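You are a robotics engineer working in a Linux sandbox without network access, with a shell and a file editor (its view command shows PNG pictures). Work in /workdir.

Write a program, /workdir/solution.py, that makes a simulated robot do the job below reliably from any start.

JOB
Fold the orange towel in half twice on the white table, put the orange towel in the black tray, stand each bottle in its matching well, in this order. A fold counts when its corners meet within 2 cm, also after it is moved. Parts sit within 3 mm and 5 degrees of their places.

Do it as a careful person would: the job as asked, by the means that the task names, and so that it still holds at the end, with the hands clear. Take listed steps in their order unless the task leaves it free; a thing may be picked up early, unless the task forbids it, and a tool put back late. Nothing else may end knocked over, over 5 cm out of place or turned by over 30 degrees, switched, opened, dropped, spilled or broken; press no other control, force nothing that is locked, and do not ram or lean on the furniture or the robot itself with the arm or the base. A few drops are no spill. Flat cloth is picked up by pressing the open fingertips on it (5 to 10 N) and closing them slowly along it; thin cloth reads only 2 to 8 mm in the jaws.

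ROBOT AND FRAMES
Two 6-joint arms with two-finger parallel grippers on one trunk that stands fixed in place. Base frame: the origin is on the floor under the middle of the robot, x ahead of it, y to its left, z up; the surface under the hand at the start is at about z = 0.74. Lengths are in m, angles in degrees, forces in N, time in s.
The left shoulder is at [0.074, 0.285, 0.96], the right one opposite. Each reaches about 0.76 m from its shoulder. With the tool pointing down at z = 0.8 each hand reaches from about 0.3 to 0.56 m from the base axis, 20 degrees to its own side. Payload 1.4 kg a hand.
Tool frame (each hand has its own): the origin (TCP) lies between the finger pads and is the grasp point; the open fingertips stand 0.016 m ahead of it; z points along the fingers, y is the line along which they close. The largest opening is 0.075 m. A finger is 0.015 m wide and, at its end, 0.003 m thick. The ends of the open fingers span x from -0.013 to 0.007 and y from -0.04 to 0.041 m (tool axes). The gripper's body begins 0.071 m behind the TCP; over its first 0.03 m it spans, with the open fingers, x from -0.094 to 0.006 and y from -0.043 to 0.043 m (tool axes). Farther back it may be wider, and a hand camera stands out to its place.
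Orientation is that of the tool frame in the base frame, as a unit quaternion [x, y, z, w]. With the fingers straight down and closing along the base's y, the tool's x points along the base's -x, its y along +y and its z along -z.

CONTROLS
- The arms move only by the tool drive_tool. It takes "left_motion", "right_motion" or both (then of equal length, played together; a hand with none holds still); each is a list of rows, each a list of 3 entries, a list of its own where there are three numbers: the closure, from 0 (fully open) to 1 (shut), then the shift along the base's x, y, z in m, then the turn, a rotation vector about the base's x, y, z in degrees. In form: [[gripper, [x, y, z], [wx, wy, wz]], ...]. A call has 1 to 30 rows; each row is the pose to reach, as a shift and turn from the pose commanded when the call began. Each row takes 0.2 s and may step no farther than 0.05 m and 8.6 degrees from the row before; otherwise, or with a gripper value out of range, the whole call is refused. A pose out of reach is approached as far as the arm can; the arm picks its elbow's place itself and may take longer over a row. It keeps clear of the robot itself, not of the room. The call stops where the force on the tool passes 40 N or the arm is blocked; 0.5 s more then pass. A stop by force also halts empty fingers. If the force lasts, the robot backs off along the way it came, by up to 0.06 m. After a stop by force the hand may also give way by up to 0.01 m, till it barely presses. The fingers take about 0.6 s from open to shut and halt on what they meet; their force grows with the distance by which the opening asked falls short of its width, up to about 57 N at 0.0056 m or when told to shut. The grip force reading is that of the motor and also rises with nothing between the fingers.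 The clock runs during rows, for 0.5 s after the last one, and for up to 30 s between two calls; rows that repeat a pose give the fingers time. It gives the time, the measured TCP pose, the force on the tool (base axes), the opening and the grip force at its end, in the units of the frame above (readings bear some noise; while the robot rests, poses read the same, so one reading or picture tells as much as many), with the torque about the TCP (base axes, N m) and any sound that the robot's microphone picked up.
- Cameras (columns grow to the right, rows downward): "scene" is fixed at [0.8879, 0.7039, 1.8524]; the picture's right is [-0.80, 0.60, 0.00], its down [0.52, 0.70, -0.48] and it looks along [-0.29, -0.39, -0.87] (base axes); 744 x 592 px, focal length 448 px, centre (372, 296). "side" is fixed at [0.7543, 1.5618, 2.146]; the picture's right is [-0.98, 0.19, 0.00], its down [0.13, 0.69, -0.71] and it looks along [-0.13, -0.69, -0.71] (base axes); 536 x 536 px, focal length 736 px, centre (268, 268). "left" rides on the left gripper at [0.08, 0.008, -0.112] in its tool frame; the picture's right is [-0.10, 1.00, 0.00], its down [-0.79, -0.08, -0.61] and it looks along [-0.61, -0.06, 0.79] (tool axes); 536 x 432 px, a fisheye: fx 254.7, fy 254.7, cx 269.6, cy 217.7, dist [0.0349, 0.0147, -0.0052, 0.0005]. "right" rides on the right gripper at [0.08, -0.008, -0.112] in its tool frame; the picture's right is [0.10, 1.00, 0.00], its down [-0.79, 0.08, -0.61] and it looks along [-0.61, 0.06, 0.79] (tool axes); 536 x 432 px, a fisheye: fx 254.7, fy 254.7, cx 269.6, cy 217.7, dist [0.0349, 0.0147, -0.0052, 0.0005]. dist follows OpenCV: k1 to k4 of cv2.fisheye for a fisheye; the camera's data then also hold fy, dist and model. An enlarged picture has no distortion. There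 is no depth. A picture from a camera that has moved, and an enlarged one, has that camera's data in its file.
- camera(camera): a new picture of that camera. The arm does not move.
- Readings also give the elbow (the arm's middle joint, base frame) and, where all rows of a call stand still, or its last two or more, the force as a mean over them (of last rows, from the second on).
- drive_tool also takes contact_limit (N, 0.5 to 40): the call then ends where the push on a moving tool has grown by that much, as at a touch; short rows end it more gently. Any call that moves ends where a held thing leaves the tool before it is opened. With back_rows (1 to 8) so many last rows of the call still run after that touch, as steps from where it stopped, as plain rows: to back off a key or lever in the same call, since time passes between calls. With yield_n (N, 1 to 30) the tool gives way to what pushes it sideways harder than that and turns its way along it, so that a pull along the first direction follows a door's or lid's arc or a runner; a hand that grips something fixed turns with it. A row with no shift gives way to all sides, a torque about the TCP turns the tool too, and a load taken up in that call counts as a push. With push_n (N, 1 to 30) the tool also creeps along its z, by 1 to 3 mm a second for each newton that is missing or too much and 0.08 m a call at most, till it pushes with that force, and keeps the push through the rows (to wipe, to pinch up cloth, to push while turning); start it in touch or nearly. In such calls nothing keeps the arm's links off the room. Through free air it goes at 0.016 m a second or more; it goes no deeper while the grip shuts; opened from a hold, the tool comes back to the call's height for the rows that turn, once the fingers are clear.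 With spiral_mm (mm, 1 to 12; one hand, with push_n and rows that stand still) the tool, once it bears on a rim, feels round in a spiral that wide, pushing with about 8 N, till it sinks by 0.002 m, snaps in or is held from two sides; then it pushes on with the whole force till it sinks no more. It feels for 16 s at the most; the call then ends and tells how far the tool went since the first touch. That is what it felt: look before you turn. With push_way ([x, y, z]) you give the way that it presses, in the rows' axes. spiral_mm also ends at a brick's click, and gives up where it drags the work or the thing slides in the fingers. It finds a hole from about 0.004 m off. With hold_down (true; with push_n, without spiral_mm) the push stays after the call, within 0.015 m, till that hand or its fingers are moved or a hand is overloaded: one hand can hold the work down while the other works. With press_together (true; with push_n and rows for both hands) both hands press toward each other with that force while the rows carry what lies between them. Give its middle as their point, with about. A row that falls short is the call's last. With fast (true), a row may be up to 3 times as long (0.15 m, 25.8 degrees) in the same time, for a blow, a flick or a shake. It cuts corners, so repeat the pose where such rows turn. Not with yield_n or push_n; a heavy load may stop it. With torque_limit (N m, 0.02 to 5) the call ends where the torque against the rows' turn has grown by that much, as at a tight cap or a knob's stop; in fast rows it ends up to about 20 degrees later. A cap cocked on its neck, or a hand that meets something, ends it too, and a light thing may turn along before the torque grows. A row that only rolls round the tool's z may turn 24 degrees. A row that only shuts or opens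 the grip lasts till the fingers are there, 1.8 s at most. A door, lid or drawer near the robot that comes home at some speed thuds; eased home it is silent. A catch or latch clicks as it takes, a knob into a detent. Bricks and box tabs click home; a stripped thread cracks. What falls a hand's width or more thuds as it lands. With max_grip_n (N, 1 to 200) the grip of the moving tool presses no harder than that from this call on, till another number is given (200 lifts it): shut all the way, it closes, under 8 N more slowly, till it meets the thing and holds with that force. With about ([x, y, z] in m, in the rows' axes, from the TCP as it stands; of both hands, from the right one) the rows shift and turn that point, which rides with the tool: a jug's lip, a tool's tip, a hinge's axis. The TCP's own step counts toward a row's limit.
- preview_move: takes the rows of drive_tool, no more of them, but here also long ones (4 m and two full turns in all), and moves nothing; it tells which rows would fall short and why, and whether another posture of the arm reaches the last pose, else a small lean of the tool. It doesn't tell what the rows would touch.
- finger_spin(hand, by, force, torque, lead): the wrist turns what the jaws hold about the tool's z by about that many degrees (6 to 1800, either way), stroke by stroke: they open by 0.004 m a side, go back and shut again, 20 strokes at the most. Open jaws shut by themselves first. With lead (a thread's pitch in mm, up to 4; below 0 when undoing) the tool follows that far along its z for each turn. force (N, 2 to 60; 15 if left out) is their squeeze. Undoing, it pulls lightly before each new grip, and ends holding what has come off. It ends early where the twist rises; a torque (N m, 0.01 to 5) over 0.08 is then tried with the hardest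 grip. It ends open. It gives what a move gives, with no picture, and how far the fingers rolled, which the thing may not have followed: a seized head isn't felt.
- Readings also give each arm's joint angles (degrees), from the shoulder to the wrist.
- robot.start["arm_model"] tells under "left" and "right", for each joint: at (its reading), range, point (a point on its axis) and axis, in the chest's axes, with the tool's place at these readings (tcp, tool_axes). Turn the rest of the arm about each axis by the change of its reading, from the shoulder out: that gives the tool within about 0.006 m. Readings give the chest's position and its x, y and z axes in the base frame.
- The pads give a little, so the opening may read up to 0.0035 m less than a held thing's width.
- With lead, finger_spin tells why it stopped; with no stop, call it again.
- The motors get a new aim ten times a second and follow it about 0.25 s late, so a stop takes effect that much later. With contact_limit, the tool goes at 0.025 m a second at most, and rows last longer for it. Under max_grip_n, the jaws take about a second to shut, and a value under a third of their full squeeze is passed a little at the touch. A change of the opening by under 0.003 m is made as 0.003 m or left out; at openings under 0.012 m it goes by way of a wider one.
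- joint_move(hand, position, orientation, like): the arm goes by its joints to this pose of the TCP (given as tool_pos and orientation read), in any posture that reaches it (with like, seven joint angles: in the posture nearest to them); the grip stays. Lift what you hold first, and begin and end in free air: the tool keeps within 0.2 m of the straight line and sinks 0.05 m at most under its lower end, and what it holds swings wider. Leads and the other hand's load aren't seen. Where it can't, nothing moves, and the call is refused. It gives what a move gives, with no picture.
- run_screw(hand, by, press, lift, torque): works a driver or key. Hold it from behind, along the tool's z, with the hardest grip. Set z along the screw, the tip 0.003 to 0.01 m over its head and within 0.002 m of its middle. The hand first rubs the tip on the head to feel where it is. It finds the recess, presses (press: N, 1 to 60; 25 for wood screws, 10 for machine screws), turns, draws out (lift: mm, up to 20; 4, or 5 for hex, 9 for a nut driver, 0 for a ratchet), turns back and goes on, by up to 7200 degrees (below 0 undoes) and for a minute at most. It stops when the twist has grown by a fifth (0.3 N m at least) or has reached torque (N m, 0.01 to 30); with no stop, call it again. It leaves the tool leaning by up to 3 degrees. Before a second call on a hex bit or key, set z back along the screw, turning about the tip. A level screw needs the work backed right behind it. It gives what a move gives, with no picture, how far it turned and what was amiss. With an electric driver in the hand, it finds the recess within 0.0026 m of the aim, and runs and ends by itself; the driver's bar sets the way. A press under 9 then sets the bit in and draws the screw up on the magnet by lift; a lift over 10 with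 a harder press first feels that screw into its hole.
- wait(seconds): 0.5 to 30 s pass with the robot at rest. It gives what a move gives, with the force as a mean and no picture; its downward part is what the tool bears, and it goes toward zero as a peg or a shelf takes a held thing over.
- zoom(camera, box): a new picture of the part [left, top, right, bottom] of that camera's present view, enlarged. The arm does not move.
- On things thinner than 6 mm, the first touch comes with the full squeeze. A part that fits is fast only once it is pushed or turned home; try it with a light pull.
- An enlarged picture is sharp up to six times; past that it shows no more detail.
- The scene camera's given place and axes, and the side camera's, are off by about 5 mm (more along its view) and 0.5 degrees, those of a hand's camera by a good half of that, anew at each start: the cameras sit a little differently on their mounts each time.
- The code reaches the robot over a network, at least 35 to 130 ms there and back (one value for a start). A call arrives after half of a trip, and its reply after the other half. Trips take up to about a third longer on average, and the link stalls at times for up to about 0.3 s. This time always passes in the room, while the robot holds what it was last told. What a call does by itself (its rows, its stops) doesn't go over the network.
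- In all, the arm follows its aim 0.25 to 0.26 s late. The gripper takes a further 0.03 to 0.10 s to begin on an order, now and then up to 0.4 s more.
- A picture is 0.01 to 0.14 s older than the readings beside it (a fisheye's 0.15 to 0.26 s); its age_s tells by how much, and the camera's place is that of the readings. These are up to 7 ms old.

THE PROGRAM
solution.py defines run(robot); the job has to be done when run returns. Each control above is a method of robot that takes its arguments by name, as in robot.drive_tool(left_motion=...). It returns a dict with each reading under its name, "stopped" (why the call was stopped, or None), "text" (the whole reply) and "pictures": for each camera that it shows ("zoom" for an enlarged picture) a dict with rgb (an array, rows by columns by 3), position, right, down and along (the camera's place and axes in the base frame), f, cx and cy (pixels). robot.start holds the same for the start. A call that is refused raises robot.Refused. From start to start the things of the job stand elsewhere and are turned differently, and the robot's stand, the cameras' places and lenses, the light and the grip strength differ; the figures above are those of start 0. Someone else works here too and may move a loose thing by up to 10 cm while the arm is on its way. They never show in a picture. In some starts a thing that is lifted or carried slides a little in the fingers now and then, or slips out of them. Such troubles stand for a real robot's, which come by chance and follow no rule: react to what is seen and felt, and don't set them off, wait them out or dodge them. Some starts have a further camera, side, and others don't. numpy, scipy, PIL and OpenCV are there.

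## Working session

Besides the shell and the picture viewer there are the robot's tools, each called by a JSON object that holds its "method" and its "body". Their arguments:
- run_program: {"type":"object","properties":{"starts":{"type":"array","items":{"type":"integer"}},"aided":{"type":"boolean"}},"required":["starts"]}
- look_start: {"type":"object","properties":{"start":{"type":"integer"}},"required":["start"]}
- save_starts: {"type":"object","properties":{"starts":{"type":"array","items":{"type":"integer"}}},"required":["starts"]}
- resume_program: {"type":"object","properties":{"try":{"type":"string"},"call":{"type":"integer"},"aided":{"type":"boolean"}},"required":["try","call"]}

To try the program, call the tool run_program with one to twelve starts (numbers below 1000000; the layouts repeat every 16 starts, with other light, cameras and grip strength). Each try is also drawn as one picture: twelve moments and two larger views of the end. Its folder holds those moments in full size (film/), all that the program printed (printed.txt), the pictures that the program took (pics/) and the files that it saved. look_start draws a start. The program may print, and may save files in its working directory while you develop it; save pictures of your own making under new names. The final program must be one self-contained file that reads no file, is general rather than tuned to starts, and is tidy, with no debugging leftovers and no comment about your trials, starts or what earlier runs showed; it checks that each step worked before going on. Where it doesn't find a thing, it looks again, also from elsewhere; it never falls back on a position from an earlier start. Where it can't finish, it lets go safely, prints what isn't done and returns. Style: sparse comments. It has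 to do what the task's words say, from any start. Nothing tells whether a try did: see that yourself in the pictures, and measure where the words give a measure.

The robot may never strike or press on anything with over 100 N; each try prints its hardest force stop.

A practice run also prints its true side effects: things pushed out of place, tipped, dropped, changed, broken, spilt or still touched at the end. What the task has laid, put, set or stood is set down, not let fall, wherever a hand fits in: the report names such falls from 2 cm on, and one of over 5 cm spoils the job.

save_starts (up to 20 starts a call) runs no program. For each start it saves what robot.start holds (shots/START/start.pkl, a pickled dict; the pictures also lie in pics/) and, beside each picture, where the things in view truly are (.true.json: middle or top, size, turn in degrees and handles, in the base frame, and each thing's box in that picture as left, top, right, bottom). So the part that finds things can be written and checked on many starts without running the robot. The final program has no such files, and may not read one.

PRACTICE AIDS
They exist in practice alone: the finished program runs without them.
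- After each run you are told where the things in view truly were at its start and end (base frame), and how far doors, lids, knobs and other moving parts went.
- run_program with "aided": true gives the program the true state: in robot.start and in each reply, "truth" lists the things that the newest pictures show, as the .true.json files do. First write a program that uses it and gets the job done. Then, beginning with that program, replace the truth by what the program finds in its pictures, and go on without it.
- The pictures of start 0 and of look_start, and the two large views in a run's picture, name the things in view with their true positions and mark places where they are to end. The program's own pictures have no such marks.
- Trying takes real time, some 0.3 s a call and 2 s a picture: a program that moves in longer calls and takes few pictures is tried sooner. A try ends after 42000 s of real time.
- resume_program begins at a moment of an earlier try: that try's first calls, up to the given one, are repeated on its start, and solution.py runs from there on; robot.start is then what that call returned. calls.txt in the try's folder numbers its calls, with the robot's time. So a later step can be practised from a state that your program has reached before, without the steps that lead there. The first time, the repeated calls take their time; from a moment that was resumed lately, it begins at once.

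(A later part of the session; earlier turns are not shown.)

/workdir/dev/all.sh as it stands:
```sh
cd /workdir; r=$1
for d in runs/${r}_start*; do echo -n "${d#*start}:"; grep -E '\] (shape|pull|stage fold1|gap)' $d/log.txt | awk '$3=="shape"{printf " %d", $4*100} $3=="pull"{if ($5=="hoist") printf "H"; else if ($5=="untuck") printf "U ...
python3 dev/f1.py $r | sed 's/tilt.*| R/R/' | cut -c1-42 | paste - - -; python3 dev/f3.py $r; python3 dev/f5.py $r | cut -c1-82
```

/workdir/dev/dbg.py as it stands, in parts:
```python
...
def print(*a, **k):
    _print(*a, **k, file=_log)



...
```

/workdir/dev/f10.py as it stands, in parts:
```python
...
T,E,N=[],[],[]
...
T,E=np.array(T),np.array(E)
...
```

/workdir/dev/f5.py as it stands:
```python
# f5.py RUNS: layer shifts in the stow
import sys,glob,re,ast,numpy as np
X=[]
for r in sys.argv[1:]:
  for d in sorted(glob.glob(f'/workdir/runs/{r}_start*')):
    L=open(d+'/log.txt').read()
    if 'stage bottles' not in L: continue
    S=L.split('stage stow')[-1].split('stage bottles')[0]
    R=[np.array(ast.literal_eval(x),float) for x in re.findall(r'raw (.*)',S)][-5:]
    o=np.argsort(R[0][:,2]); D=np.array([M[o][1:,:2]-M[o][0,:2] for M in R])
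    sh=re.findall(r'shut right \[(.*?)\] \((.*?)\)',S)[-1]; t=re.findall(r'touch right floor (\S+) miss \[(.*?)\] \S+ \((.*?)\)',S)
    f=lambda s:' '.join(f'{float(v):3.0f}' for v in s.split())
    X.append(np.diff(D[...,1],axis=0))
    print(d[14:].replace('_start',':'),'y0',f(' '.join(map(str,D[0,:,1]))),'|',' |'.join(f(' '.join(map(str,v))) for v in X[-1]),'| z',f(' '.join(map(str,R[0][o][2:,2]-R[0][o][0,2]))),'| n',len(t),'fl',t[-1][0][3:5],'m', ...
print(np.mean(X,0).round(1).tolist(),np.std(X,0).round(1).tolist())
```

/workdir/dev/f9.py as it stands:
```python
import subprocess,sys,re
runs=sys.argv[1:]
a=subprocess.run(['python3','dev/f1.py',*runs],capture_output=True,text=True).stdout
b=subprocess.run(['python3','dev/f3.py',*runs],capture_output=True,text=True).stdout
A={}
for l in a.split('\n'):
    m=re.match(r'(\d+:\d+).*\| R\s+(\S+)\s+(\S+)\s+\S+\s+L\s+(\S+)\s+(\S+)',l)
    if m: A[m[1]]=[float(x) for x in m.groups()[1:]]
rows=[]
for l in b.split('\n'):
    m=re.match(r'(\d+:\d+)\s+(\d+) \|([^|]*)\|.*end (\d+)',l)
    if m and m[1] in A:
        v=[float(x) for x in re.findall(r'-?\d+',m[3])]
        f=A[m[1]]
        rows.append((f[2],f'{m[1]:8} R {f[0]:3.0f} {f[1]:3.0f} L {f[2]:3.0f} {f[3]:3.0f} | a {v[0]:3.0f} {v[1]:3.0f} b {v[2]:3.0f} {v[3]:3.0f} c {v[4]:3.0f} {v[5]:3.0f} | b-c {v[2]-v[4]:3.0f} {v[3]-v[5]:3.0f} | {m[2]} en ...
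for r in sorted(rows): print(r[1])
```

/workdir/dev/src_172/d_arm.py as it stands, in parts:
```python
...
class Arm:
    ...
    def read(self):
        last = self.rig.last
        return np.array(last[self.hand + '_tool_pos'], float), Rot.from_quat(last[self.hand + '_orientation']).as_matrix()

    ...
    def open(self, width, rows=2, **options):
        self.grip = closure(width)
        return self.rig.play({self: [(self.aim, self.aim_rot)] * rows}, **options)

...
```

{"method": "run_program", "body": {"starts": [260,261,262,263,264,265,266,267,268,269,270,271], "aided": true}}

```text
start 260: the program ran to its end; ended at 703 s after 482 calls; force stops 0; side effects: none; picture: runs/173_start260/film.png
truly, at the start (base frame, m): orange towel middle [0.543, 0.241, 0.76], its own corners [[0.516, 0.29, 0.743], [0.416, 0.228, 0.743], [0.679, 0.142, 0.745], [0.58, 0.362, 0.744]], 34% lying open; white table top [0.65, 0.015, 0.74], turned -90.0 degrees; black tray top [0.47, -0.208, 0.744], turned -90.0 degrees; glaze bottle middle [0.37, -0.38, 0.795], turned -150.0 degrees; polish bottle middle [0.534, -0.501, 0.795], turned -34.0 degrees; sealant bottle middle [0.709, -0.353, 0.79], turned -66.0 degrees; compound bottle middle [0.383, -0.514, 0.79], turned -171.0 degrees; wax bottle middle [0.491, -0.424, 0.785], turned 53.0 degrees; black tray middle [0.47, -0.175, 0.755], turned -90.0 degrees
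truly, at the end (base frame, m): orange towel middle [0.47, -0.187, 0.755], its own corners [[0.381, -0.122, 0.765], [0.38, -0.105, 0.758], [0.381, -0.107, 0.753], [0.377, -0.108, 0.747]], 26% lying open; white table top [0.65, 0.015, 0.74], turned -90.0 degrees; black tray top [0.47, -0.208, 0.744], turned -90.0 degrees; glaze bottle middle [0.37, -0.38, 0.795], turned -150.0 degrees; polish bottle middle [0.534, -0.501, 0.795], turned -34.0 degrees; sealant bottle middle [0.709, -0.353, 0.79], turned -66.0 degrees; compound bottle middle [0.383, -0.514, 0.79], turned -171.0 degrees; wax bottle middle [0.491, -0.424, 0.785], turned 53.0 degrees; black tray middle [0.47, -0.175, 0.755], turned -90.0 degrees

start 261: the program ran to its end; ended at 448 s after 291 calls; force stops 0; side effects: none; picture: runs/173_start261/film.png
truly, at the start (base frame, m): orange towel middle [0.368, 0.237, 0.761], its own corners [[0.336, 0.307, 0.743], [0.25, 0.215, 0.743], [0.524, 0.147, 0.746], [0.393, 0.35, 0.746]], 30% lying open; white table top [0.5, 0.015, 0.74], turned -90.0 degrees; black tray top [0.32, -0.208, 0.744], turned -90.0 degrees; glaze bottle middle [0.297, -0.411, 0.795], turned -22.0 degrees; polish bottle middle [0.202, -0.494, 0.795], turned -43.0 degrees; sealant bottle middle [0.614, -0.326, 0.79], turned 104.0 degrees; compound bottle middle [0.535, -0.355, 0.79], turned 24.0 degrees; wax bottle middle [0.464, -0.414, 0.785], turned -92.0 degrees; black tray middle [0.32, -0.175, 0.755], turned -90.0 degrees
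truly, at the end (base frame, m): orange towel middle [0.327, -0.211, 0.756], its own corners [[0.26, -0.108, 0.758], [0.258, -0.113, 0.753], [0.256, -0.113, 0.747], [0.256, -0.123, 0.768]], 26% lying open; white table top [0.5, 0.015, 0.74], turned -90.0 degrees; black tray top [0.32, -0.208, 0.744], turned -90.0 degrees; glaze bottle middle [0.297, -0.411, 0.795], turned -22.0 degrees; polish bottle middle [0.202, -0.494, 0.795], turned -43.0 degrees; sealant bottle middle [0.614, -0.326, 0.79], turned 104.0 degrees; compound bottle middle [0.535, -0.355, 0.79], turned 24.0 degrees; wax bottle middle [0.464, -0.414, 0.785], turned -92.0 degrees; black tray middle [0.32, -0.175, 0.755], turned -90.0 degrees

start 262: the program ran to its end; ended at 444 s after 287 calls; force stops 0; side effects: none; picture: runs/173_start262/film.png
truly, at the start (base frame, m): orange towel middle [0.469, 0.289, 0.76], its own corners [[0.447, 0.352, 0.743], [0.341, 0.279, 0.743], [0.599, 0.153, 0.746], [0.488, 0.399, 0.746]], 35% lying open; white table top [0.6, 0.065, 0.74], turned -90.0 degrees; black tray top [0.42, -0.158, 0.744], turned -90.0 degrees; glaze bottle middle [0.252, -0.382, 0.795], turned -143.0 degrees; polish bottle middle [0.349, -0.343, 0.795], turned -166.0 degrees; sealant bottle middle [0.665, -0.273, 0.79], turned 138.0 degrees; compound bottle middle [0.419, -0.407, 0.79], turned -111.0 degrees; wax bottle middle [0.562, -0.37, 0.785], turned 127.0 degrees; black tray middle [0.42, -0.125, 0.755], turned -90.0 degrees; timing belt middle [0.48, -0.785, 0.751], turned 0.0 degrees
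truly, at the end (base frame, m): orange towel middle [0.424, -0.153, 0.756], its own corners [[0.346, -0.063, 0.762], [0.349, -0.056, 0.757], [0.349, -0.056, 0.751], [0.345, -0.074, 0.767]], 26% lying open; white table top [0.6, 0.065, 0.74], turned -90.0 degrees; black tray top [0.42, -0.158, 0.744], turned -90.0 degrees; glaze bottle middle [0.252, -0.382, 0.795], turned -143.0 degrees; polish bottle middle [0.349, -0.343, 0.795], turned -166.0 degrees; sealant bottle middle [0.665, -0.273, 0.79], turned 138.0 degrees; compound bottle middle [0.419, -0.407, 0.79], turned -111.0 degrees; wax bottle middle [0.562, -0.37, 0.785], turned 127.0 degrees; black tray middle [0.42, -0.125, 0.755], turned -90.0 degrees

start 263: the program ran to its end; ended at 434 s after 298 calls; force stops 0; side effects: none; picture: runs/173_start263/film.png
truly, at the start (base frame, m): orange towel middle [0.398, 0.407, 0.759], its own corners [[0.324, 0.462, 0.743], [0.294, 0.348, 0.743], [0.573, 0.357, 0.745], [0.408, 0.523, 0.743]], 31% lying open; white table top [0.55, 0.115, 0.74], turned -90.0 degrees; black tray top [0.37, -0.108, 0.744], turned -90.0 degrees; glaze bottle middle [0.327, -0.305, 0.795], turned 20.0 degrees; polish bottle middle [0.395, -0.37, 0.795], turned 10.0 degrees; sealant bottle middle [0.257, -0.414, 0.79], turned 83.0 degrees; compound bottle middle [0.481, -0.403, 0.79], turned 16.0 degrees; wax bottle middle [0.638, -0.307, 0.785], turned 86.0 degrees; black tray middle [0.37, -0.075, 0.755], turned -90.0 degrees
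truly, at the end (base frame, m): orange towel middle [0.371, -0.111, 0.757], its own corners [[0.296, -0.019, 0.76], [0.295, -0.023, 0.755], [0.29, -0.025, 0.75], [0.282, -0.03, 0.765]], 26% lying open; white table top [0.55, 0.115, 0.74], turned -90.0 degrees; black tray top [0.37, -0.108, 0.744], turned -90.0 degrees; glaze bottle middle [0.327, -0.305, 0.795], turned 20.0 degrees; polish bottle middle [0.395, -0.37, 0.795], turned 10.0 degrees; sealant bottle middle [0.257, -0.414, 0.79], turned 83.0 degrees; compound bottle middle [0.481, -0.403, 0.79], turned 16.0 degrees; wax bottle middle [0.638, -0.307, 0.785], turned 86.0 degrees; timing belt middle [0.43, -0.735, 0.751], turned 0.0 degrees; black tray middle [0.37, -0.075, 0.755], turned -90.0 degrees

start 264: the program ran to its end; ended at 529 s after 363 calls; force stops 0; side effects: none; picture: runs/173_start264/film.png
truly, at the start (base frame, m): orange towel middle [0.514, 0.331, 0.757], its own corners [[0.42, 0.381, 0.743], [0.425, 0.267, 0.743], [0.696, 0.282, 0.746], [0.507, 0.446, 0.744]], 37% lying open; white table top [0.6, 0.165, 0.74], turned -90.0 degrees; black tray top [0.42, -0.058, 0.744], turned -90.0 degrees; glaze bottle middle [0.317, -0.303, 0.795], turned -42.0 degrees; polish bottle middle [0.559, -0.305, 0.795], turned 73.0 degrees; sealant bottle middle [0.497, -0.231, 0.79], turned 166.0 degrees; compound bottle middle [0.666, -0.306, 0.79], turned -68.0 degrees; wax bottle middle [0.35, -0.231, 0.785], turned 157.0 degrees; black tray middle [0.42, -0.025, 0.755], turned -90.0 degrees; timing belt middle [0.48, -0.685, 0.751], turned 0.0 degrees; brown kit box lid flap middle [0.435, -0.791, 0.741], turned to 0.0 degrees (shut 90.0, open 0.0)
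truly, at the end (base frame, m): orange towel middle [0.422, -0.045, 0.756], its own corners [[0.345, 0.05, 0.751], [0.346, 0.035, 0.747], [0.34, 0.033, 0.766], [0.338, 0.049, 0.756]], 27% lying open; white table top [0.6, 0.165, 0.74], turned -90.0 degrees; black tray top [0.42, -0.058, 0.744], turned -90.0 degrees; glaze bottle middle [0.317, -0.303, 0.795], turned -42.0 degrees; polish bottle middle [0.559, -0.305, 0.795], turned 73.0 degrees; sealant bottle middle [0.497, -0.231, 0.79], turned 166.0 degrees; compound bottle middle [0.666, -0.306, 0.79], turned -68.0 degrees; wax bottle middle [0.35, -0.231, 0.785], turned 157.0 degrees; timing belt middle [0.48, -0.685, 0.751], turned 0.0 degrees
truly, parts that move: brown kit box lid flap turns from 90 (shut) to 0 (open) degrees: 0 at the start, 0 to 0 on the way, 0 at the end

start 265: the program ran to its end; ended at 455 s after 308 calls; force stops 0; side effects: none; picture: runs/173_start265/film.png
truly, at the start (base frame, m): orange towel middle [0.547, 0.208, 0.759], its own corners [[0.536, 0.275, 0.744], [0.444, 0.196, 0.743], [0.683, 0.078, 0.745], [0.569, 0.313, 0.745]], 33% lying open; white table top [0.65, 0.015, 0.74], turned -90.0 degrees; black tray top [0.47, -0.208, 0.744], turned -90.0 degrees; glaze bottle middle [0.366, -0.401, 0.795], turned -32.0 degrees; polish bottle middle [0.578, -0.475, 0.795], turned -21.0 degrees; sealant bottle middle [0.5, -0.46, 0.79], turned -180.0 degrees; compound bottle middle [0.461, -0.383, 0.79], turned -35.0 degrees; wax bottle middle [0.689, -0.463, 0.785], turned 178.0 degrees; black tray middle [0.47, -0.175, 0.755], turned -90.0 degrees
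truly, at the end (base frame, m): orange towel middle [0.473, -0.192, 0.756], its own corners [[0.392, -0.099, 0.759], [0.388, -0.102, 0.754], [0.4, -0.105, 0.748], [0.395, -0.113, 0.768]], 26% lying open; white table top [0.65, 0.015, 0.74], turned -90.0 degrees; black tray top [0.47, -0.208, 0.744], turned -90.0 degrees; glaze bottle middle [0.366, -0.401, 0.795], turned -32.0 degrees; polish bottle middle [0.578, -0.475, 0.795], turned -21.0 degrees; sealant bottle middle [0.5, -0.46, 0.79], turned -180.0 degrees; compound bottle middle [0.461, -0.383, 0.79], turned -35.0 degrees; wax bottle middle [0.689, -0.463, 0.785], turned 178.0 degrees; black tray middle [0.47, -0.175, 0.755], turned -90.0 degrees

start 266: the program ran to its end; ended at 577 s after 384 calls; force stops 0; side effects: none; picture: runs/173_start266/film.png
truly, at the start (base frame, m): orange towel middle [0.391, 0.441, 0.758], its own corners [[0.297, 0.494, 0.743], [0.282, 0.376, 0.743], [0.572, 0.387, 0.745], [0.384, 0.566, 0.743]], 36% lying open; white table top [0.5, 0.165, 0.74], turned -90.0 degrees; black tray top [0.32, -0.058, 0.744], turned -90.0 degrees; glaze bottle middle [0.537, -0.105, 0.795], turned 32.0 degrees; polish bottle middle [0.228, -0.286, 0.795], turned -157.0 degrees; sealant bottle middle [0.314, -0.278, 0.79], turned -179.0 degrees; compound bottle middle [0.374, -0.335, 0.79], turned 69.0 degrees; wax bottle middle [0.691, -0.154, 0.785], turned -141.0 degrees; black tray middle [0.32, -0.025, 0.755], turned -90.0 degrees
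truly, at the end (base frame, m): orange towel middle [0.318, -0.05, 0.756], its own corners [[0.251, 0.043, 0.762], [0.239, 0.046, 0.757], [0.237, 0.045, 0.751], [0.243, 0.029, 0.769]], 26% lying open; white table top [0.5, 0.165, 0.74], turned -90.0 degrees; black tray top [0.32, -0.058, 0.744], turned -90.0 degrees; glaze bottle middle [0.537, -0.105, 0.795], turned 32.0 degrees; polish bottle middle [0.228, -0.286, 0.795], turned -157.0 degrees; sealant bottle middle [0.314, -0.278, 0.79], turned -179.0 degrees; compound bottle middle [0.374, -0.335, 0.79], turned 69.0 degrees; wax bottle middle [0.691, -0.154, 0.785], turned -141.0 degrees; timing belt middle [0.38, -0.685, 0.751], turned 0.0 degrees

start 267: the program ran to its end; ended at 414 s after 291 calls; force stops 0; side effects: none; picture: runs/173_start267/film.png
truly, at the start (base frame, m): orange towel middle [0.482, 0.33, 0.759], its own corners [[0.441, 0.406, 0.744], [0.368, 0.296, 0.743], [0.646, 0.242, 0.745], [0.479, 0.433, 0.747]], 32% lying open; white table top [0.65, 0.115, 0.74], turned -90.0 degrees; black tray top [0.47, -0.108, 0.744], turned -90.0 degrees; glaze bottle middle [0.496, -0.403, 0.795], turned -163.0 degrees; polish bottle middle [0.49, -0.294, 0.795], turned -110.0 degrees; sealant bottle middle [0.338, -0.301, 0.79], turned 148.0 degrees; compound bottle middle [0.413, -0.314, 0.79], turned 54.0 degrees; wax bottle middle [0.42, -0.432, 0.785], turned 91.0 degrees; black tray middle [0.47, -0.075, 0.755], turned -90.0 degrees; timing belt middle [0.53, -0.735, 0.751], turned 0.0 degrees
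truly, at the end (base frame, m): orange towel middle [0.471, -0.089, 0.756], its own corners [[0.394, 0.004, 0.761], [0.39, 0.003, 0.755], [0.397, 0.003, 0.75], [0.395, -0.011, 0.771]], 26% lying open; white table top [0.65, 0.115, 0.74], turned -90.0 degrees; black tray top [0.47, -0.108, 0.744], turned -90.0 degrees; glaze bottle middle [0.496, -0.403, 0.795], turned -163.0 degrees; polish bottle middle [0.49, -0.294, 0.795], turned -110.0 degrees; sealant bottle middle [0.338, -0.301, 0.79], turned 148.0 degrees; compound bottle middle [0.413, -0.314, 0.79], turned 54.0 degrees; wax bottle middle [0.42, -0.432, 0.785], turned 91.0 degrees

start 268: the program ran to its end; ended at 467 s after 313 calls; force stops 0; side effects: none; picture: runs/173_start268/film.png
truly, at the start (base frame, m): orange towel middle [0.568, 0.34, 0.758], its own corners [[0.517, 0.393, 0.743], [0.452, 0.284, 0.743], [0.734, 0.286, 0.746], [0.581, 0.444, 0.743]], 36% lying open; white table top [0.65, 0.115, 0.74], turned -90.0 degrees; black tray top [0.47, -0.108, 0.744], turned -90.0 degrees; glaze bottle middle [0.397, -0.325, 0.795], turned 175.0 degrees; polish bottle middle [0.549, -0.28, 0.795], turned -102.0 degrees; sealant bottle middle [0.729, -0.203, 0.79], turned 67.0 degrees; compound bottle middle [0.321, -0.295, 0.79], turned -160.0 degrees; wax bottle middle [0.527, -0.355, 0.785], turned 179.0 degrees; black tray middle [0.47, -0.075, 0.755], turned -90.0 degrees
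truly, at the end (base frame, m): orange towel middle [0.473, -0.112, 0.757], its own corners [[0.397, -0.012, 0.76], [0.397, -0.02, 0.753], [0.403, -0.019, 0.748], [0.392, -0.031, 0.764]], 26% lying open; white table top [0.65, 0.115, 0.74], turned -90.0 degrees; black tray top [0.47, -0.108, 0.744], turned -90.0 degrees; glaze bottle middle [0.397, -0.325, 0.795], turned 175.0 degrees; polish bottle middle [0.549, -0.28, 0.795], turned -102.0 degrees; sealant bottle middle [0.729, -0.203, 0.79], turned 67.0 degrees; compound bottle middle [0.321, -0.295, 0.79], turned -160.0 degrees; wax bottle middle [0.527, -0.355, 0.785], turned 179.0 degrees

start 269: the program ran to its end; ended at 951 s after 560 calls; force stops 0; side effects: none; picture: runs/173_start269/film.png
truly, at the start (base frame, m): orange towel middle [0.463, 0.168, 0.761], its own corners [[0.446, 0.237, 0.743], [0.363, 0.152, 0.743], [0.596, 0.103, 0.743], [0.467, 0.261, 0.757]], 29% lying open; white table top [0.65, 0.015, 0.74], turned -90.0 degrees; black tray top [0.47, -0.208, 0.744], turned -90.0 degrees; glaze bottle middle [0.339, -0.383, 0.795], turned 102.0 degrees; polish bottle middle [0.507, -0.378, 0.795], turned -86.0 degrees; sealant bottle middle [0.317, -0.462, 0.79], turned 25.0 degrees; compound bottle middle [0.4, -0.479, 0.79], turned -57.0 degrees; wax bottle middle [0.639, -0.391, 0.785], turned -43.0 degrees; black tray middle [0.47, -0.175, 0.755], turned -90.0 degrees; timing belt middle [0.53, -0.835, 0.751], turned 0.0 degrees
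truly, at the end (base frame, m): orange towel middle [0.394, 0.207, 0.746], its own corners [[0.48, 0.375, 0.749], [0.477, 0.027, 0.76], [0.48, 0.034, 0.748], [0.476, 0.389, 0.743]], 50% lying open; white table top [0.65, 0.015, 0.74], turned -90.0 degrees; black tray top [0.47, -0.208, 0.744], turned -90.0 degrees; glaze bottle middle [0.339, -0.383, 0.795], turned 102.0 degrees; polish bottle middle [0.507, -0.378, 0.795], turned -86.0 degrees; sealant bottle middle [0.317, -0.462, 0.79], turned 25.0 degrees; compound bottle middle [0.4, -0.479, 0.79], turned -57.0 degrees; wax bottle middle [0.639, -0.391, 0.785], turned -43.0 degrees; black tray middle [0.47, -0.175, 0.755], turned -90.0 degrees

start 270: the program ran to its end; ended at 484 s after 316 calls; force stops 0; side effects: none; picture: runs/173_start270/film.png
truly, at the start (base frame, m): orange towel middle [0.505, 0.301, 0.761], its own corners [[0.462, 0.36, 0.743], [0.394, 0.252, 0.743], [0.676, 0.253, 0.745], [0.519, 0.42, 0.744]], 30% lying open; white table top [0.65, 0.115, 0.74], turned -90.0 degrees; black tray top [0.47, -0.108, 0.744], turned -90.0 degrees; glaze bottle middle [0.437, -0.388, 0.795], turned -154.0 degrees; polish bottle middle [0.514, -0.387, 0.795], turned -126.0 degrees; sealant bottle middle [0.534, -0.306, 0.79], turned -42.0 degrees; compound bottle middle [0.339, -0.334, 0.79], turned 60.0 degrees; wax bottle middle [0.788, -0.207, 0.785], turned 98.0 degrees; black tray middle [0.47, -0.075, 0.755], turned -90.0 degrees
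truly, at the end (base frame, m): orange towel middle [0.479, -0.107, 0.757], its own corners [[0.407, -0.006, 0.761], [0.411, -0.012, 0.755], [0.41, -0.012, 0.749], [0.405, -0.018, 0.768]], 26% lying open; white table top [0.65, 0.115, 0.74], turned -90.0 degrees; black tray top [0.47, -0.108, 0.744], turned -90.0 degrees; glaze bottle middle [0.437, -0.388, 0.795], turned -154.0 degrees; polish bottle middle [0.514, -0.387, 0.795], turned -126.0 degrees; sealant bottle middle [0.534, -0.306, 0.79], turned -42.0 degrees; compound bottle middle [0.339, -0.334, 0.79], turned 60.0 degrees; wax bottle middle [0.788, -0.207, 0.785], turned 98.0 degrees

start 271: the program ran to its end; ended at 428 s after 292 calls; force stops 0; side effects: none; picture: runs/173_start271/film.png
truly, at the start (base frame, m): orange towel middle [0.442, 0.337, 0.759], its own corners [[0.431, 0.39, 0.743], [0.325, 0.319, 0.743], [0.594, 0.226, 0.747], [0.461, 0.445, 0.745]], 34% lying open; white table top [0.55, 0.115, 0.74], turned -90.0 degrees; black tray top [0.37, -0.108, 0.744], turned -90.0 degrees; glaze bottle middle [0.284, -0.402, 0.795], turned 40.0 degrees; polish bottle middle [0.578, -0.117, 0.795], turned 149.0 degrees; sealant bottle middle [0.736, -0.26, 0.79], turned 174.0 degrees; compound bottle middle [0.405, -0.394, 0.79], turned 57.0 degrees; wax bottle middle [0.394, -0.316, 0.785], turned 118.0 degrees; black tray middle [0.37, -0.075, 0.755], turned -90.0 degrees; timing belt middle [0.43, -0.735, 0.751], turned 0.0 degrees
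truly, at the end (base frame, m): orange towel middle [0.375, -0.107, 0.757], its own corners [[0.289, -0.02, 0.762], [0.298, -0.026, 0.755], [0.291, -0.024, 0.75], [0.281, -0.035, 0.766]], 26% lying open; white table top [0.55, 0.115, 0.74], turned -90.0 degrees; black tray top [0.37, -0.108, 0.744], turned -90.0 degrees; glaze bottle middle [0.284, -0.402, 0.795], turned 40.0 degrees; polish bottle middle [0.578, -0.117, 0.795], turned 149.0 degrees; sealant bottle middle [0.736, -0.26, 0.79], turned 174.0 degrees; compound bottle middle [0.405, -0.394, 0.79], turned 57.0 degrees; wax bottle middle [0.394, -0.316, 0.785], turned 118.0 degrees; timing belt middle [0.43, -0.735, 0.751], turned 0.0 degrees; black tray middle [0.37, -0.075, 0.755], turned -90.0 degrees
```

```bash
cd /workdir; grep -hE 'patience|stage fold1' runs/173_start*/log.txt | paste - - | cut -c1-100; bash dev/all.sh 173 2>&1 | cut -c1-220; python3 dev/f9.py 173; python3 dev/f11.py 173 | tail -12
```

```text
[0 p0] patience 10	[309 p59] stage fold1 True
[0 p0] patience 0	[104 p24] stage fold1 True
[0 p0] patience 0	[96 p21] stage fold1 True
[0 p0] patience 0	[117 p27] stage fold1 True
[0 p0] patience 0	[143 p30] stage fold1 True
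[0 p0] patience 0	[106 p24] stage fold1 False
[0 p0] patience 0	[180 p38] stage fold1 True
[0 p0] patience 10	[102 p23] stage fold1 True
[0 p0] patience 10	[135 p29] stage fold1 True
[0 p0] patience 0	[493 p86] stage fold1 False
[0 p0] patience 0	[133 p28] stage fold1 True
[0 p0] patience 10	[99 p22] stage fold1 True
260: 33 58 73 64 78 88 89 94 88 89 94 94 94 92 FOLD [5.5 0. ] [ 0. 11.] 51 48 [14.5  5.5] 27 26 [17.5  0. ]
261: 29 58 75 94 FOLD [0. 0.] [10.   8.5] 49 49 [10.5  0. ] 26 25 26 [12.  0.]
262: 33 72 94 93 FOLD [32.5  0. ] [32.5  0. ] [0. 0.] [ 0. 14.] 50 48 [11.  1.] 26 25 [18.  0.]
263: 31 31 47 67 94 FOLD [0.5 0. ] [ 9. 12.] 50 49 [8. 0.] 26 26 [9.5 1. ]
     [46 p14] setback the towel is not where it was
264: 37 63 71 91 86 94 FOLD [0.5 0. ] [ 0. 20.] 51 50 [ 0.  21.5] [ 2.5 17. ] 26 26 26 [15.  0.]
     [248 p57] setback the hand did not get down to the table
265: 32 65 87 94 FOLD [2. 0.] [0.  8.5] 51 49 [12.   4.5] 26 25 [12.5  0. ]
266: 35 35 35 55 49 92 88 92 92 FOLD [2. 0.] [11.   6.5] 50 49 [11.5  0. ] 26 26 26 26 [14.  8.]
     [46 p14] setback the towel is not where it was
     [59 p17] setback the towel is not where it was
267: 31 55 80 94 FOLD [2. 0.] [0.  9.5] 50 50 [12.5  5.5] 26 26 [14.5  0. ]
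268: 35 73 91 97 95 FOLD [0.5 0.5] [0.5 0. ] 52 48 [19.  0.] 26 26 [17.5  0. ]
269: 29 51 57 71 86 65 56 67 63 70 83 78 75U 69 73 74 70 87 88 88U 74 74 82 90 83 FOLD [2.5 0. ] [ 0.  12.5]
     [560 p103] crash Traceback (most recent call last):
     AssertionError: too many calls
270: 30 54 69 82 93 95 FOLD [1. 0.] [1.  4.5] 52 49 [15.  0.] 27 26 [13.  0.]
271: 31 75 91 96 FOLD [10.  0.] [ 0.  10.5] 50 49 [17.5  0. ] 27 26 27 [16.  0.]
173:260 R   -7   -6  11  L    7  -16  13 z	173:261 R   -2   -8  11  L  -10  -10  10 z	173:262 R    3   -9   8  L    4  -17   3 z
173:263 R   -4   -7   4  L  -10  -14  12 z	173:264 R    0  -17   1  L   24  -27  10 z	173:265 R    9   -3  18  L    7  -12   9 z
173:266 R    1   -6   6  L  -12   -6   5 z	173:267 R    9   -3  12  L    6   -9   3 z	173:268 R    8    5  10  L    3   -1  11 z
173:270 R    1   -3   7  L    0   -6  10 z	173:271 R   -8   -5   5  L    2  -14   9 z	
173:263  12 |   8, -6   8, -8   1,  1 | 185 199 0.92 ; 187 192 0.94 | end 18
173:265  12 |   5, 11   4,  8  -5,  4 | 183 192 0.96 ; 184 188 0.95 | end 14
173:261  13 |   3,  1   8, -5  -4,  1 | 186 190 0.95 ; 187 187 0.94 ; 188 188 0.94 | end 16
173:262  13 |   9,  2   4,  7  -4,  3 | 190 190 0.94 ; 189 190 0.92 | end 18
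173:260  15 |   6, -6  10, -4  -3,-10 | 188 197 0.94 ; 190 194 0.93 | end 17
173:267  16 |   4, 10   2,  7  -8,  0 | 185 194 0.95 ; 188 189 0.94 | end 15
173:271  16 |   2, -6  11,  2  -5,  5 | 191 204 0.91 ; 186 196 0.93 ; 186 198 0.93 | end 19
173:266  17 |   5,  1   8,-13  -3, -1 | 186 198 0.93 ; 190 191 0.92 ; 191 193 0.92 | end 17
173:270  17 |   4,  2  16,  7   3, 12 | 191 192 0.94 ; 186 191 0.94 | end 12
173:268  18 |  -4, 10   8, 11 -10, 12 | 189 194 0.93 ; 185 192 0.94 | end 20
173:264  20 |  20, -0  18,  8  14, -8 | 186 196 0.94 ; 186 192 0.95 ; 185 192 0.96 | end 18
mean [ 5.6  1.7  8.9  1.8 -2.1  1.7] sd [5.5 6.1 4.5 7.7 6.3 6.4]
numpy/_core/fromnumeric.py:3860: RuntimeWarning: Mean of empty slice.
  return _methods._mean(a, axis=axis, dtype=dtype,
numpy/_core/_methods.py:144: RuntimeWarning: invalid value encountered in scalar divide
  ret = ret.dtype.type(ret / rcount)
numpy/_core/_methods.py:222: RuntimeWarning: Degrees of freedom <= 0 for slice
  ret = _var(a, axis=axis, dtype=dtype, out=out, ddof=ddof,
numpy/_core/_methods.py:180: RuntimeWarning: invalid value encountered in divide
  arrmean = um.true_divide(arrmean, div, out=arrmean,
numpy/_core/_methods.py:214: RuntimeWarning: invalid value encountered in scalar divide
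  ret = ret.dtype.type(ret / rcount)
nan nan
173:266  R   1  -6 L -12  -6 | a   5   1 b   8 -13 c  -3  -1 | b-c  11 -12 | 17 end 17
173:261  R  -2  -8 L -10 -10 | a   3   1 b   8  -5 c  -4   1 | b-c  12  -6 | 13 end 16
173:263  R  -4  -7 L -10 -14 | a   8  -6 b   8  -8 c   1   1 | b-c   7  -9 | 12 end 18
173:270  R   1  -3 L   0  -6 | a   4   2 b  16   7 c   3  12 | b-c  13  -5 | 17 end 12
173:271  R  -8  -5 L   2 -14 | a   2  -6 b  11   2 c  -5   5 | b-c  16  -3 | 16 end 19
173:268  R   8   5 L   3  -1 | a  -4  10 b   8  11 c -10  12 | b-c  18  -1 | 18 end 20
173:262  R   3  -9 L   4 -17 | a   9   2 b   4   7 c  -4   3 | b-c   8   4 | 13 end 18
173:267  R   9  -3 L   6  -9 | a   4  10 b   2   7 c  -8   0 | b-c  10   7 | 16 end 15
173:260  R  -7  -6 L   7 -16 | a   6  -6 b  10  -4 c  -3 -10 | b-c  13   6 | 15 end 17
173:265  R   9  -3 L   7 -12 | a   5  11 b   4   8 c  -5   4 | b-c   9   4 | 12 end 14
173:264  R   0 -17 L  24 -27 | a  20  -0 b  18   8 c  14  -8 | b-c   4  16 | 20 end 18
Rmoved   mean   15.5 sd  26.2 [0.21 0.2  0.56 0.34]
173_start266   -12    -6     1    -6    11     3     1    -3     6    -3     0     5   -52   -32    14    -3    -4
173_start261   -10   -10    -2    -8    27    16     0    -2     7    -2     0     5   -51   -30    13    -6     0
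173_start263   -10   -14    -4    -7    13     2    -1    -5     7    -3     0     4   -54   -31    14     0    -7
173_start270     0    -6     1    -3    -1   -23    -0    -2    -5   -10     0     5   -54   -32    13     0     3
173_start271     2   -14    -8    -5    24    14     1    -1     4     1     0     4   -50   -32    13     1     1
173_start268     3    -1     8     5    24   -50     1    -2    -2   -18     0     5   -51   -36    15     1    58
173_start262     4   -17     3    -9    36    -3    -5    -5    -8   -15     0     4   -57   -28    19    22    70
173_start267     6    -9     9    -3   -22   -59     4   -11    -3    -7     0     5   -52   -35    19    31    43
173_start260     7   -16    -7    -6    17     3    -1     3    -5     4     1     4   -50   -30    14    -2     3
173_start265     7   -12     9    -3   -26   -18     2    -4     3    -8     0     5   -51   -30    14     0     2
173_start264    24   -27     0   -17     8    14     2    -2     2   -17     0     9   -53   -37    17     9     2
```

```bash
cd /workdir && for s in 267 268 262 264 266; do echo "== $s"; sed -n '/stage fold1/,/stage fold_along/p' runs/173_start$s/log.txt | grep -E 'held|insets|snap|lower|edge|tips' | grep -v call | cut -c1-150; done
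```

```text
== 267
[119 p26] held right 0.0046
[130 p28] held left 0.0123
[130 p28] insets (0.0265 0.0224) 0.3499 87.3515 (28.2463 0.5268)
[131 p29] snap (714 87 755) (-299 31 7) (732 439 744) (-313 17 13)
[134 p30] snap (487 115 756) (-167 25 184) (502 461 744) (-186 16 187)
[137 p31] lower right [0.5013 0.1304] (([0.5075 0.1249] 0.2017))
[140 p32] snap (565 135 782) (-51 17 285) (563 475 778) (-53 2 309)
[142 p33] snap (485 121 755) (-135 21 193) (480 470 744) (-125 7 211)
[145 p34] lower right [0.5013 0.1304] (([0.5039 0.1302] 0.6055))
[147 p35] lower left [0.5013 0.4874] (([0.4823 0.4754] 1.0000))
[147 p35] edge 0.3459 93.5859
[151 p36] lower right None [ 3.9 -5.4 -5.8]
[153 p37] lower left [-0.2  5. ] [4.6 6.8 4.7]
[154 p37] tips (([-49.2  13.   18.6] 0.0046 -9 28) ([-51.6 -35.4  19.4] 0.0056 -17 1))
[155 p38] snap (442 125 751) (50 -1 6) (479 471 744) (-53 -9 24)
[158 p39] snap (485 114 748) (7 -2 17) (480 469 744) (6 -8 3)
== 268
[157 p33] held right 0.0046
[168 p35] held left 0.0046
[168 p35] insets (0.0256 0.0224) 0.3392 87.5806 (19.9528 -0.7584)
[169 p36] snap (677 71 752) (-303 34 15) (716 422 748) (-301 20 14)
[172 p37] snap (492 126 752) (-171 17 185) (520 477 748) (-162 9 190)
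[175 p38] lower right [0.4935 0.1469] (([0.4935 0.1499] 0.4685))
[177 p39] lower left [0.4935 0.5039] (([0.4849 0.5044] 1.0000))
[177 p39] edge 0.3547 91.3953
[181 p40] lower right [2.3 3.9] [ 2.6 -7.4 -5.5]
[183 p41] lower left [7.7 5.7] [ 0.3 10.  -2.2]
[184 p41] tips (([-49.5  15.6  14.9] 0.0046 -8 20) ([-51.1 -36.4  15. ] 0.0046 -17 -1))
[185 p42] snap (443 126 751) (51 0 1) (518 478 748) (-53 -8 11)
[188 p43] snap (499 125 746) (9 5 10) (518 476 748) (1 1 13)
== 262
[113 p24] held right 0.0042
[124 p26] held left 0.0042
[124 p26] insets (0.0251 0.0229) 0.3420 82.0232 (12.0900 -0.7126)
[125 p27] snap (616 54 749) (-288 57 8) (680 406 745) (-315 39 19)
[128 p28] snap (426 56 750) (-159 31 190) (464 408 745) (-188 21 197)
[131 p29] lower right [0.4331 0.0759] (([0.4212 0.0569] 1.0000))
[133 p30] lower left [0.4331 0.4329] (([0.4493 0.4079] 1.0000))
[133 p30] edge 0.3521 85.4221
[137 p31] lower right [ 1.4 -1.6] [-1.8 -2.7 -0.5]
[139 p32] lower left [3.  2.5] [-3.7  2.4  0.6]
[140 p32] tips (([-44.6  18.3  14.7] 0.0042 -22 12) ([-57.3 -28.   18.8] 0.0040 -25 -1))
[141 p33] snap (430 55 750) (-54 2 4) (469 403 746) (-60 0 16)
[144 p34] snap (431 54 750) (-61 -6 9) (472 406 745) (-60 -5 11)
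== 264
[160 p33] held right 0.0115
[176 p36] held left 0.0111
[176 p36] insets (0.0251 0.0222) 0.3399 91.7109 (23.5722 -1.0507)
[177 p37] snap (680 151 743) (-319 -2 16) (663 510 743) (-309 -24 19)
[180 p38] snap (449 177 743) (-192 2 185) (445 530 743) (-174 -6 195)
[183 p39] lower right [0.4377 0.1784] (([0.4475 0.1777] 1.0000))
[185 p40] lower left [0.4377 0.5354] (([0.4342 0.5325] 1.0000))
[185 p40] edge 0.3551 92.1416
[189 p41] lower right [0.2 3.7] [ 1.7 -8.  -4.3]
[191 p42] lower left [-0.8  3.2] [ 0.8  6.7 -1.3]
[192 p42] tips (([-48.   14.2  14.3] 0.0089 -13 24) ([-53.3 -36.8  16.7] 0.0048 -22 -1))
[193 p43] snap (452 178 744) (-65 -13 5) (446 529 743) (-59 -19 16)
[196 p44] snap (451 174 743) (1 -16 1) (456 527 743) (24 -27 10)
== 266
[197 p41] held right 0.0046
[207 p43] held left 0.0040
[207 p43] insets (0.0276 0.0238) 0.3540 95.9694 (24.1055 -1.1964)
[208 p44] snap (643 184 750) (-304 -22 22) (600 539 746) (-302 -40 17)
[211 p45] snap (421 175 750) (-180 15 198) (430 530 746) (-176 -2 191)
[214 p46] lower right [0.42   0.1771] (([0.429  0.1754] 1.0000))
[216 p47] lower left [0.42   0.5341] (([0.4256 0.5296] 1.0000))
[216 p47] edge 0.3543 90.5616
[220 p48] lower right [0.3 3. ] [-0.4 -2.3 -2.7]
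[222 p49] lower left [0.2 3.1] [-4.5 -0.8  0.5]
[223 p49] tips (([-48.1  15.7  14.6] 0.0046 -16 24) ([-52.3 -31.7  14.4] 0.0040 -22 -1))
[224 p50] snap (423 176 750) (-47 -7 7) (431 530 746) (-55 -11 11)
[227 p51] snap (418 172 749) (0 -6 8) (428 529 746) (-14 -7 5)
```

```bash
cd /workdir && cat > dev/f12.py <<'E'
import sys,glob,re
import numpy as np
np.set_printoptions(precision=2,suppress=True,linewidth=200)
num=lambda s:[float(x) for x in re.findall(r'-?\d+\.?\d*',s)]
rows=[];names=[]
for r in sys.argv[1:]:
  for d in sorted(glob.glob(f'/workdir/runs/{r}_start*')):
    L=open(d+'/log.txt').read()
    if 'stage fold1' not in L or d.endswith('151_start199'): continue
    seg=L.split('stage fold1')[-1].split('stage take2')[0].split('\n')
    g=lambda k:[x.split(k)[1] for x in seg if k in x]
    ob=[j for j,x in enumerate(seg) if '] oblong' in x]
    if not ob: continue
    v=num(next(x for x in seg[ob[0]:] if '] snap' in x).split('snap')[1])
    ins=num(g('] insets')[0]); tp=num(g('] tips')[0]); ti=next(j for j,x in enumerate(seg) if '] tips' in x)
    ll=g('lower left'); guess=num(ll[-2])[:2]; e=num(g('] edge')[-1]); lx=num(ll[-2])[2]-guess[0]
    rr=num(g('lower right')[-2]); 
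    rows.append([v[9],v[10],v[3],v[4],1000*num(g('held right')[-1])[0],1000*num(g('held left')[-1])[0],tp[3]*1000,tp[9]*1000,1000*lx,1000*(rr[2]-rr[0]),1000*(num(ll[-2])[3]-guess[1]),1000*(rr[3]-rr[1]),e[1]-90,ins[3]-90,ins[2]*1000-357]); names.append(d[14:])
R=np.array(rows); nm='La Ll Ra Rl hR hL wR wL Lx Rx Ly Ry head across0 len0'.split()
C=np.corrcoef(R.T)
for i,n in enumerate(nm): print(f'{n:8} mean {R[:,i].mean():6.1f} sd {R[:,i].std():5.1f}',C[i,:4])
print(' '*12,' '.join(f'{n:>5}' for n in nm))
for n,r in sorted(zip(names,R.tolist()),key=lambda t:t[1][0]-t[1][1]-t[1][3]): print(n,' '.join(f'{x:5.0f}' for x in r))
for k in range(4):
    X=np.c_[np.ones(len(R)),R[:,4]>8,R[:,5]>8,R[:,7]>8,R[:,8],R[:,9],R[:,11],R[:,13],R[:,14]]
    b=np.linalg.lstsq(X,R[:,k],rcond=None)[0]; res=R[:,k]-X@b; se=np.sqrt(np.diag(np.linalg.inv(X.T@X)))*res.std()
    print(nm[k],b,b/se,R[:,k].std(),res.std())
E
python3 dev/f12.py 145 146 151 159 172 173
```

```text
La       mean    2.4 sd   6.7 [ 1.   -0.57  0.05 -0.45]
Ll       mean  -12.9 sd   4.2 [-0.57  1.    0.3   0.69]
Ra       mean   -1.0 sd   3.9 [0.05 0.3  1.   0.18]
Rl       mean   -6.1 sd   4.3 [-0.45  0.69  0.18  1.  ]
hR       mean    5.2 sd   2.0 [ 0.32 -0.2   0.04 -0.28]
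hL       mean    6.7 sd   3.4 [ 0.37 -0.26 -0.01 -0.3 ]
wR       mean    4.7 sd   0.7 [ 0.49 -0.44  0.12 -0.35]
wL       mean    5.5 sd   2.2 [ 0.29 -0.26 -0.16 -0.35]
Lx       mean   -0.8 sd   9.8 [-0.36 -0.03 -0.32 -0.18]
Rx       mean    4.9 sd   9.5 [-0.12 -0.1  -0.42 -0.05]
Ly       mean   -1.1 sd   8.2 [ 0.03  0.03 -0.23  0.21]
Ry       mean    3.5 sd   8.2 [ 0.05 -0.01 -0.18  0.12]
head     mean    0.9 sd   1.7 [ 0.23 -0.06 -0.08  0.12]
across0  mean    0.1 sd   5.8 [-0.08 -0.09 -0.21 -0.02]
len0     mean   -7.0 sd   6.1 [-0.33 -0.08 -0.47  0.14]
                La    Ll    Ra    Rl    hR    hL    wR    wL    Lx    Rx    Ly    Ry  head across0  len0
173_start268     3    -1     8     5     5     5     5     5    -9     0     0     3     1    -2   -18
173_start266   -12    -6     1    -6     5     4     5     4     6     9    -5    -2     1     6    -3
145_start168    -5    -9     4     2     6     5     6     5     0    -6    -1     7    -1    -1   -11
145_start165   -13   -11    -4    -5     4     4     4     4    15     7   -17    -9    -1     5    -6
146_start175    -7   -12    -4    -2     5    15     4     5     6    24    17    27     3    -1     1
146_start184    -1    -6     1    -2     5     6     4     6     1    10     0     5     1    -9   -12
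159_start238   -10   -11     1    -6     5     4     4     4    22     0   -11    -5    -4     8    -7
172_start254     0    -5     1    -3     4     4     4     4    -4     4     6     4     1    -1    -9
173_start261   -10   -10    -2    -8     5     4     5     4    14    17   -11    -9     0     7    -2
151_start216    -2    -7     1    -4     4     6     4     6     7    16     5     9     2    -7   -12
173_start270     0    -6     1    -3     5     5     5     5    -2    -5    -5    -3    -0    -5   -10
151_start210     2    -8     0     0     8     6     5     6   -10    -9     2     2     0     8    -6
159_start234    -2    -7     2    -5     4     4     4     4    -2    -0    12    11     0     5    -7
172_start246     1    -7     6    -2     5     5     4     5    -4   -10   -12    -6    -1    -9   -14
146_start172     3   -11     3     3     5     5     4     4   -49   -22     6     4     4     1   -17
146_start174    -4   -13     1    -2     4     4     4     4     0    17     3    10     3    -2    -3
146_start178     2    -8     2    -1     5    14     5     6     5     3    -5     0    -0     3   -12
173_start263   -10   -14    -4    -7     4     4     4     4    -0    -5    -9    -5    -1     7    -3
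145_start162     1   -10    -1    -2     4    14     4     5     6    -5    -4    -6    -2    -7   -10
145_start170     3   -11    -1     1     4     4     4     4    -7     5    -1     5     2     4    -2
159_start225    -2    -9    -3    -6    11     4     4     4     5    12    -2     6     1   -13    -2
172_start255    -1   -10    -6    -5     4     6     4     6     4    17    15    22     2    -3     3
145_start163    -2   -11     1    -6     5     5     4     5    -3    -2     1     4     0    -0    -8
151_start207     2   -10   -10    -3     4     5     4     5    -1    14     8    10     2     5    -8
159_start227    -3   -15    -1    -3     4     4     4     4     0    18    15    13     3     2    -2
145_start167     4   -13    -5     0     4     4     4     4    -1    12     5     8     2     5     2
159_start231     1   -13    -8    -3     4     4     4     4    -2    12     2     5     2     6     2
151_start203     4    -9     3    -5     5     5     5     4    -4    11    -2     6     3    -4    -7
173_start267     6    -9     9    -3     5    12     5     6   -19     3   -12    -0     4    -3    -7
146_start179    -2   -14     0    -7     4     4     4     4     1     3     5     8     0     1    -6
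159_start239     3   -11    -6    -5     5     6     5     5    -4     4     1     2     1     3    -8
172_start259     3   -15     1    -1     5    10     5     4     5     4     5    11    -0     3    -8
145_start166     3   -12    -2    -5     5     4     4     4     2    13    -5     3     2     5    -5
172_start243     0   -13    -1    -7     4     5     4     5     2     2     2     6    -0    -0    -8
145_start160     3   -15    -4    -3     6    12     5    11    -3     8     5     8     2    -6    -6
146_start180     2   -13    -3    -6     5     5     5     4     1     6    -3    -2     1   -12     0
159_start236    -2   -16    -1    -7     5     4     4     4     2    22    -0     7     3     7    -4
173_start271     2   -14    -8    -5     4     5     4     5     2    10     4     5     1     4     1
145_start164    -3   -16    -2    -9     5     5     5     5     1     4     4    10     1     6     2
145_start169     3   -12    -2    -7     5     5     5     4    -5    -2    -2    10     0    -3   -22
159_start230     3   -12    -1    -7     5     4     5     4     5    15    -4     4     2     3    -6
173_start265     7   -12     9    -3     5     5     5     4   -33   -23   -11    -7     2     3    -8
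151_start195     0   -15    -2    -8     4     4     4     4    -0     0    -1     3     0    -0    -5
159_start232     4   -10    -2    -9     5     6     5     6     3    13     2     9     2     1   -16
172_start245     1   -13    -2   -10    11     4     5     4    -7     9    -6    -1     3     6    -0
146_start181     2   -16    -1    -7     5     5     4     4     3    14     2     4     2     5    -1
151_start198     2   -15     2    -8     4     4     4     4    -1    12    -1     7     2     4    -8
145_start171     4   -17   -10    -5     4     6     4     6     7    17    -9     1     2     2     1
151_start197     2   -16    -1    -9     5     4     4     4     8    13    -4    -1     1     4    -4
172_start253     4   -14    -2    -9     4     4     4     4    -5    -2     1     5     1    13    -5
146_start173     3   -16    -4    -9     4    12     4    11    -3    -0    -4    -2     0   -12     2
151_start196     4   -18     1    -6     5     4     5     4     1    10    -2    -2     2    -8     1
172_start251     8   -14    -5    -6     5     5     5     4     2    15     0     6     2     1    -5
159_start224     5   -13    -1   -11    14    12     6    11    -2    10     0     9     2    -6   -15
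173_start260     7   -16    -7    -6     5    13     4    12     9     2    -8   -11    -1    -5     4
146_start186     4   -17    -7    -9     5     4     5     4    -3    -3     6     8     0     1   -13
159_start233     3   -17     1   -10     6    12     6    11     9    -4   -14    -6    -2   -10   -17
173_start262     4   -17     3    -9     4     4     4     4    16   -12   -25   -19    -5    -8   -15
146_start176     6   -16     4   -15     5    10     5     5    -3     2    -1     8     1    -8   -11
172_start242    13   -15     0    -9     5    11     5     5    -2   -12    -5    -1    -2    -0    -8
172_start248    10   -16     1   -11     6    12     5    11    -4    -2    -1     6     0    -2   -15
151_start193    12   -15    -2   -12     4    12     4     4    -6    -1    -8    -3     1     3   -10
151_start208    10   -18    -2   -11     5    12     5    10    -1     7    -7    -1     1     9    -9
146_start177    10   -18    -7   -15     5    12     5    12    -1     0    -3     1     0     8    -9
172_start240    12   -17     0   -17     4    12     4    11    -4    -7   -13    -4    -0    -6   -14
145_start161    18   -21    -2   -10     4     6     4     5   -22    13    28    35     6    -5     1
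159_start226    24   -20     2   -11    11     5     6     5     2    12    -4     3     2     7   -19
173_start264    24   -27     0   -17    12    11     9     5    -4    10    -3    -1     2     2   -17
La [-2.42  4.8   5.29  0.85 -0.3   0.18 -0.06  0.02 -0.28] [-1.91  2.08  2.76  0.35 -3.52  1.73 -0.55  0.21 -2.38] 6.748381838592595 5.179029846203463
Ll [-11.92  -2.06  -2.64  -2.46   0.02  -0.05   0.    -0.13  -0.08] [-12.92  -1.23  -1.9   -1.36   0.26  -0.62   0.02  -1.55  -0.88] 4.233148966550832 3.7669071531116463
Ra [-1.9  -0.34  1.02 -4.04 -0.1  -0.03 -0.08 -0.13 -0.22] [-2.59 -0.25  0.92 -2.82 -2.07 -0.48 -1.37 -2.01 -3.27] 3.893783307132868 2.996148763869737
Rl [-4.16 -2.81 -1.75 -3.59 -0.07 -0.04  0.02 -0.1   0.09] [-4.58 -1.7  -1.27 -2.02 -1.08 -0.58  0.3  -1.17  1.04] 4.3382103688217155 3.710478784941682
```

```bash
cd /workdir && cat > dev/f13.py <<'E'
src=open('/workdir/dev/f10.py').read().split("print(len(T)")[0]
exec(src)
sp=lambda M:np.linalg.norm(M[...,:,None,:]-M[...,None,:,:],axis=-1).max((-1,-2))
soft=lambda s:1/(1+np.exp((20-s)/1.5))
wide=[]
for n in N:
    L=open('/workdir/runs/'+n+'/log.txt').read().split('stage fold1')[-1].split('stage take2')[0]
    wide.append(max(float(re.findall(r'held %s (\S+)'%h,L)[-1]) for h in ('left','right'))>0.008)
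wide=np.array(wide)
print('stow',E.mean(0)[1:].ravel(),E.std(0)[1:].ravel())
E=E[sp(E)<18]; print(len(E),E.mean(0)[1:].ravel(),E.std(0)[1:].ravel())
E=E.mean(0)+0.7*(E-E.mean(0))
from scipy.optimize import minimize
for nm,G in (('narrow',T[~wide]),('wide',T[wide])):
    G=G[G[:,3,0]>-18]
    print(nm,len(G),G.mean(0)[1:].ravel(),G.std(0)[1:].ravel())
    def rate(p):
        dx,dy,s,ay,ly=p
        M=G+np.array([[0,0],[s,ay],[dx+.6*s-.35*s,dy+ay/2+ly/2],[dx+.6*s+.35*s,dy+ay/2-ly/2]])
        s0=sp(M); s1=sp(M[:,None]+E[None])
        return soft(np.maximum(s0[:,None],s1)).mean(),soft(s0).mean(),soft(s1).mean()
    print('now',100*np.array(rate(np.zeros(5))))
    for i,k in enumerate('dx dy s ay ly'.split()):
        print(k,*[f'{v:+d}: '+'/'.join(f'{100*x:.0f}' for x in rate(np.eye(5)[i]*v)) for v in (-6,-4,-2,2,4)],sep='   ')
    b=minimize(lambda p:rate(p)[0]+5e-4*(p**2).sum(),np.zeros(5),method='Powell'); print(b.x,100*np.array(rate(b.x)))
E
python3 dev/f13.py 145 146 151 159 172 173
```

```text
stow [-3.5 -1.1 -3.7 -1.  -7.3  0.5] [2.7 2.  3.9 2.7 5.3 4.7]
64 [-3.4 -1.1 -3.6 -1.1 -6.9  0.2] [2.7 2.  3.9 2.7 4.9 4.4]
narrow 43 [ 5.4  0.4  9.5 -1.1 -1.1 -0.1] [3.3 4.7 4.7 5.1 4.5 7.2]
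now [28.5 11.4 27.6]
dx   -6: 47/18/46   -4: 38/13/37   -2: 32/11/31   +2: 28/13/26   +4: 30/17/27
dy   -6: 36/18/34   -4: 31/14/30   -2: 29/12/28   +2: 29/12/29   +4: 32/13/31
s   -6: 50/24/49   -4: 41/18/40   -2: 34/14/33   +2: 25/10/23   +4: 22/10/20
ay   -6: 31/14/30   -4: 30/12/29   -2: 29/12/28   +2: 29/11/28   +4: 29/12/28
ly   -6: 39/18/38   -4: 35/14/34   -2: 31/12/30   +2: 27/12/26   +4: 27/13/26
[0.9 0.  4.8 0.7 2.2] [19.7 11.7 17.2]
wide 22 [ 8.8 -0.4 13.   1.   4.8 -5.4] [4.8 4.1 7.4 5.2 9.9 6.4]
now [39.7 27.5 34.7]
dx   -6: 49/26/46   -4: 43/24/40   -2: 40/24/36   +2: 43/33/36   +4: 48/39/39
dy   -6: 49/36/44   -4: 44/31/39   -2: 41/29/36   +2: 39/27/34   +4: 40/28/35
s   -6: 57/32/55   -4: 49/29/46   -2: 43/27/39   +2: 38/29/32   +4: 39/31/31
ay   -6: 43/31/38   -4: 41/29/36   -2: 40/28/35   +2: 39/27/35   +4: 40/27/35
ly   -6: 44/28/36   -4: 41/27/35   -2: 40/27/34   +2: 41/29/37   +4: 44/32/40
[-1.3  1.4  2.   2.  -1.2] [36.4 24.3 31.3]
```

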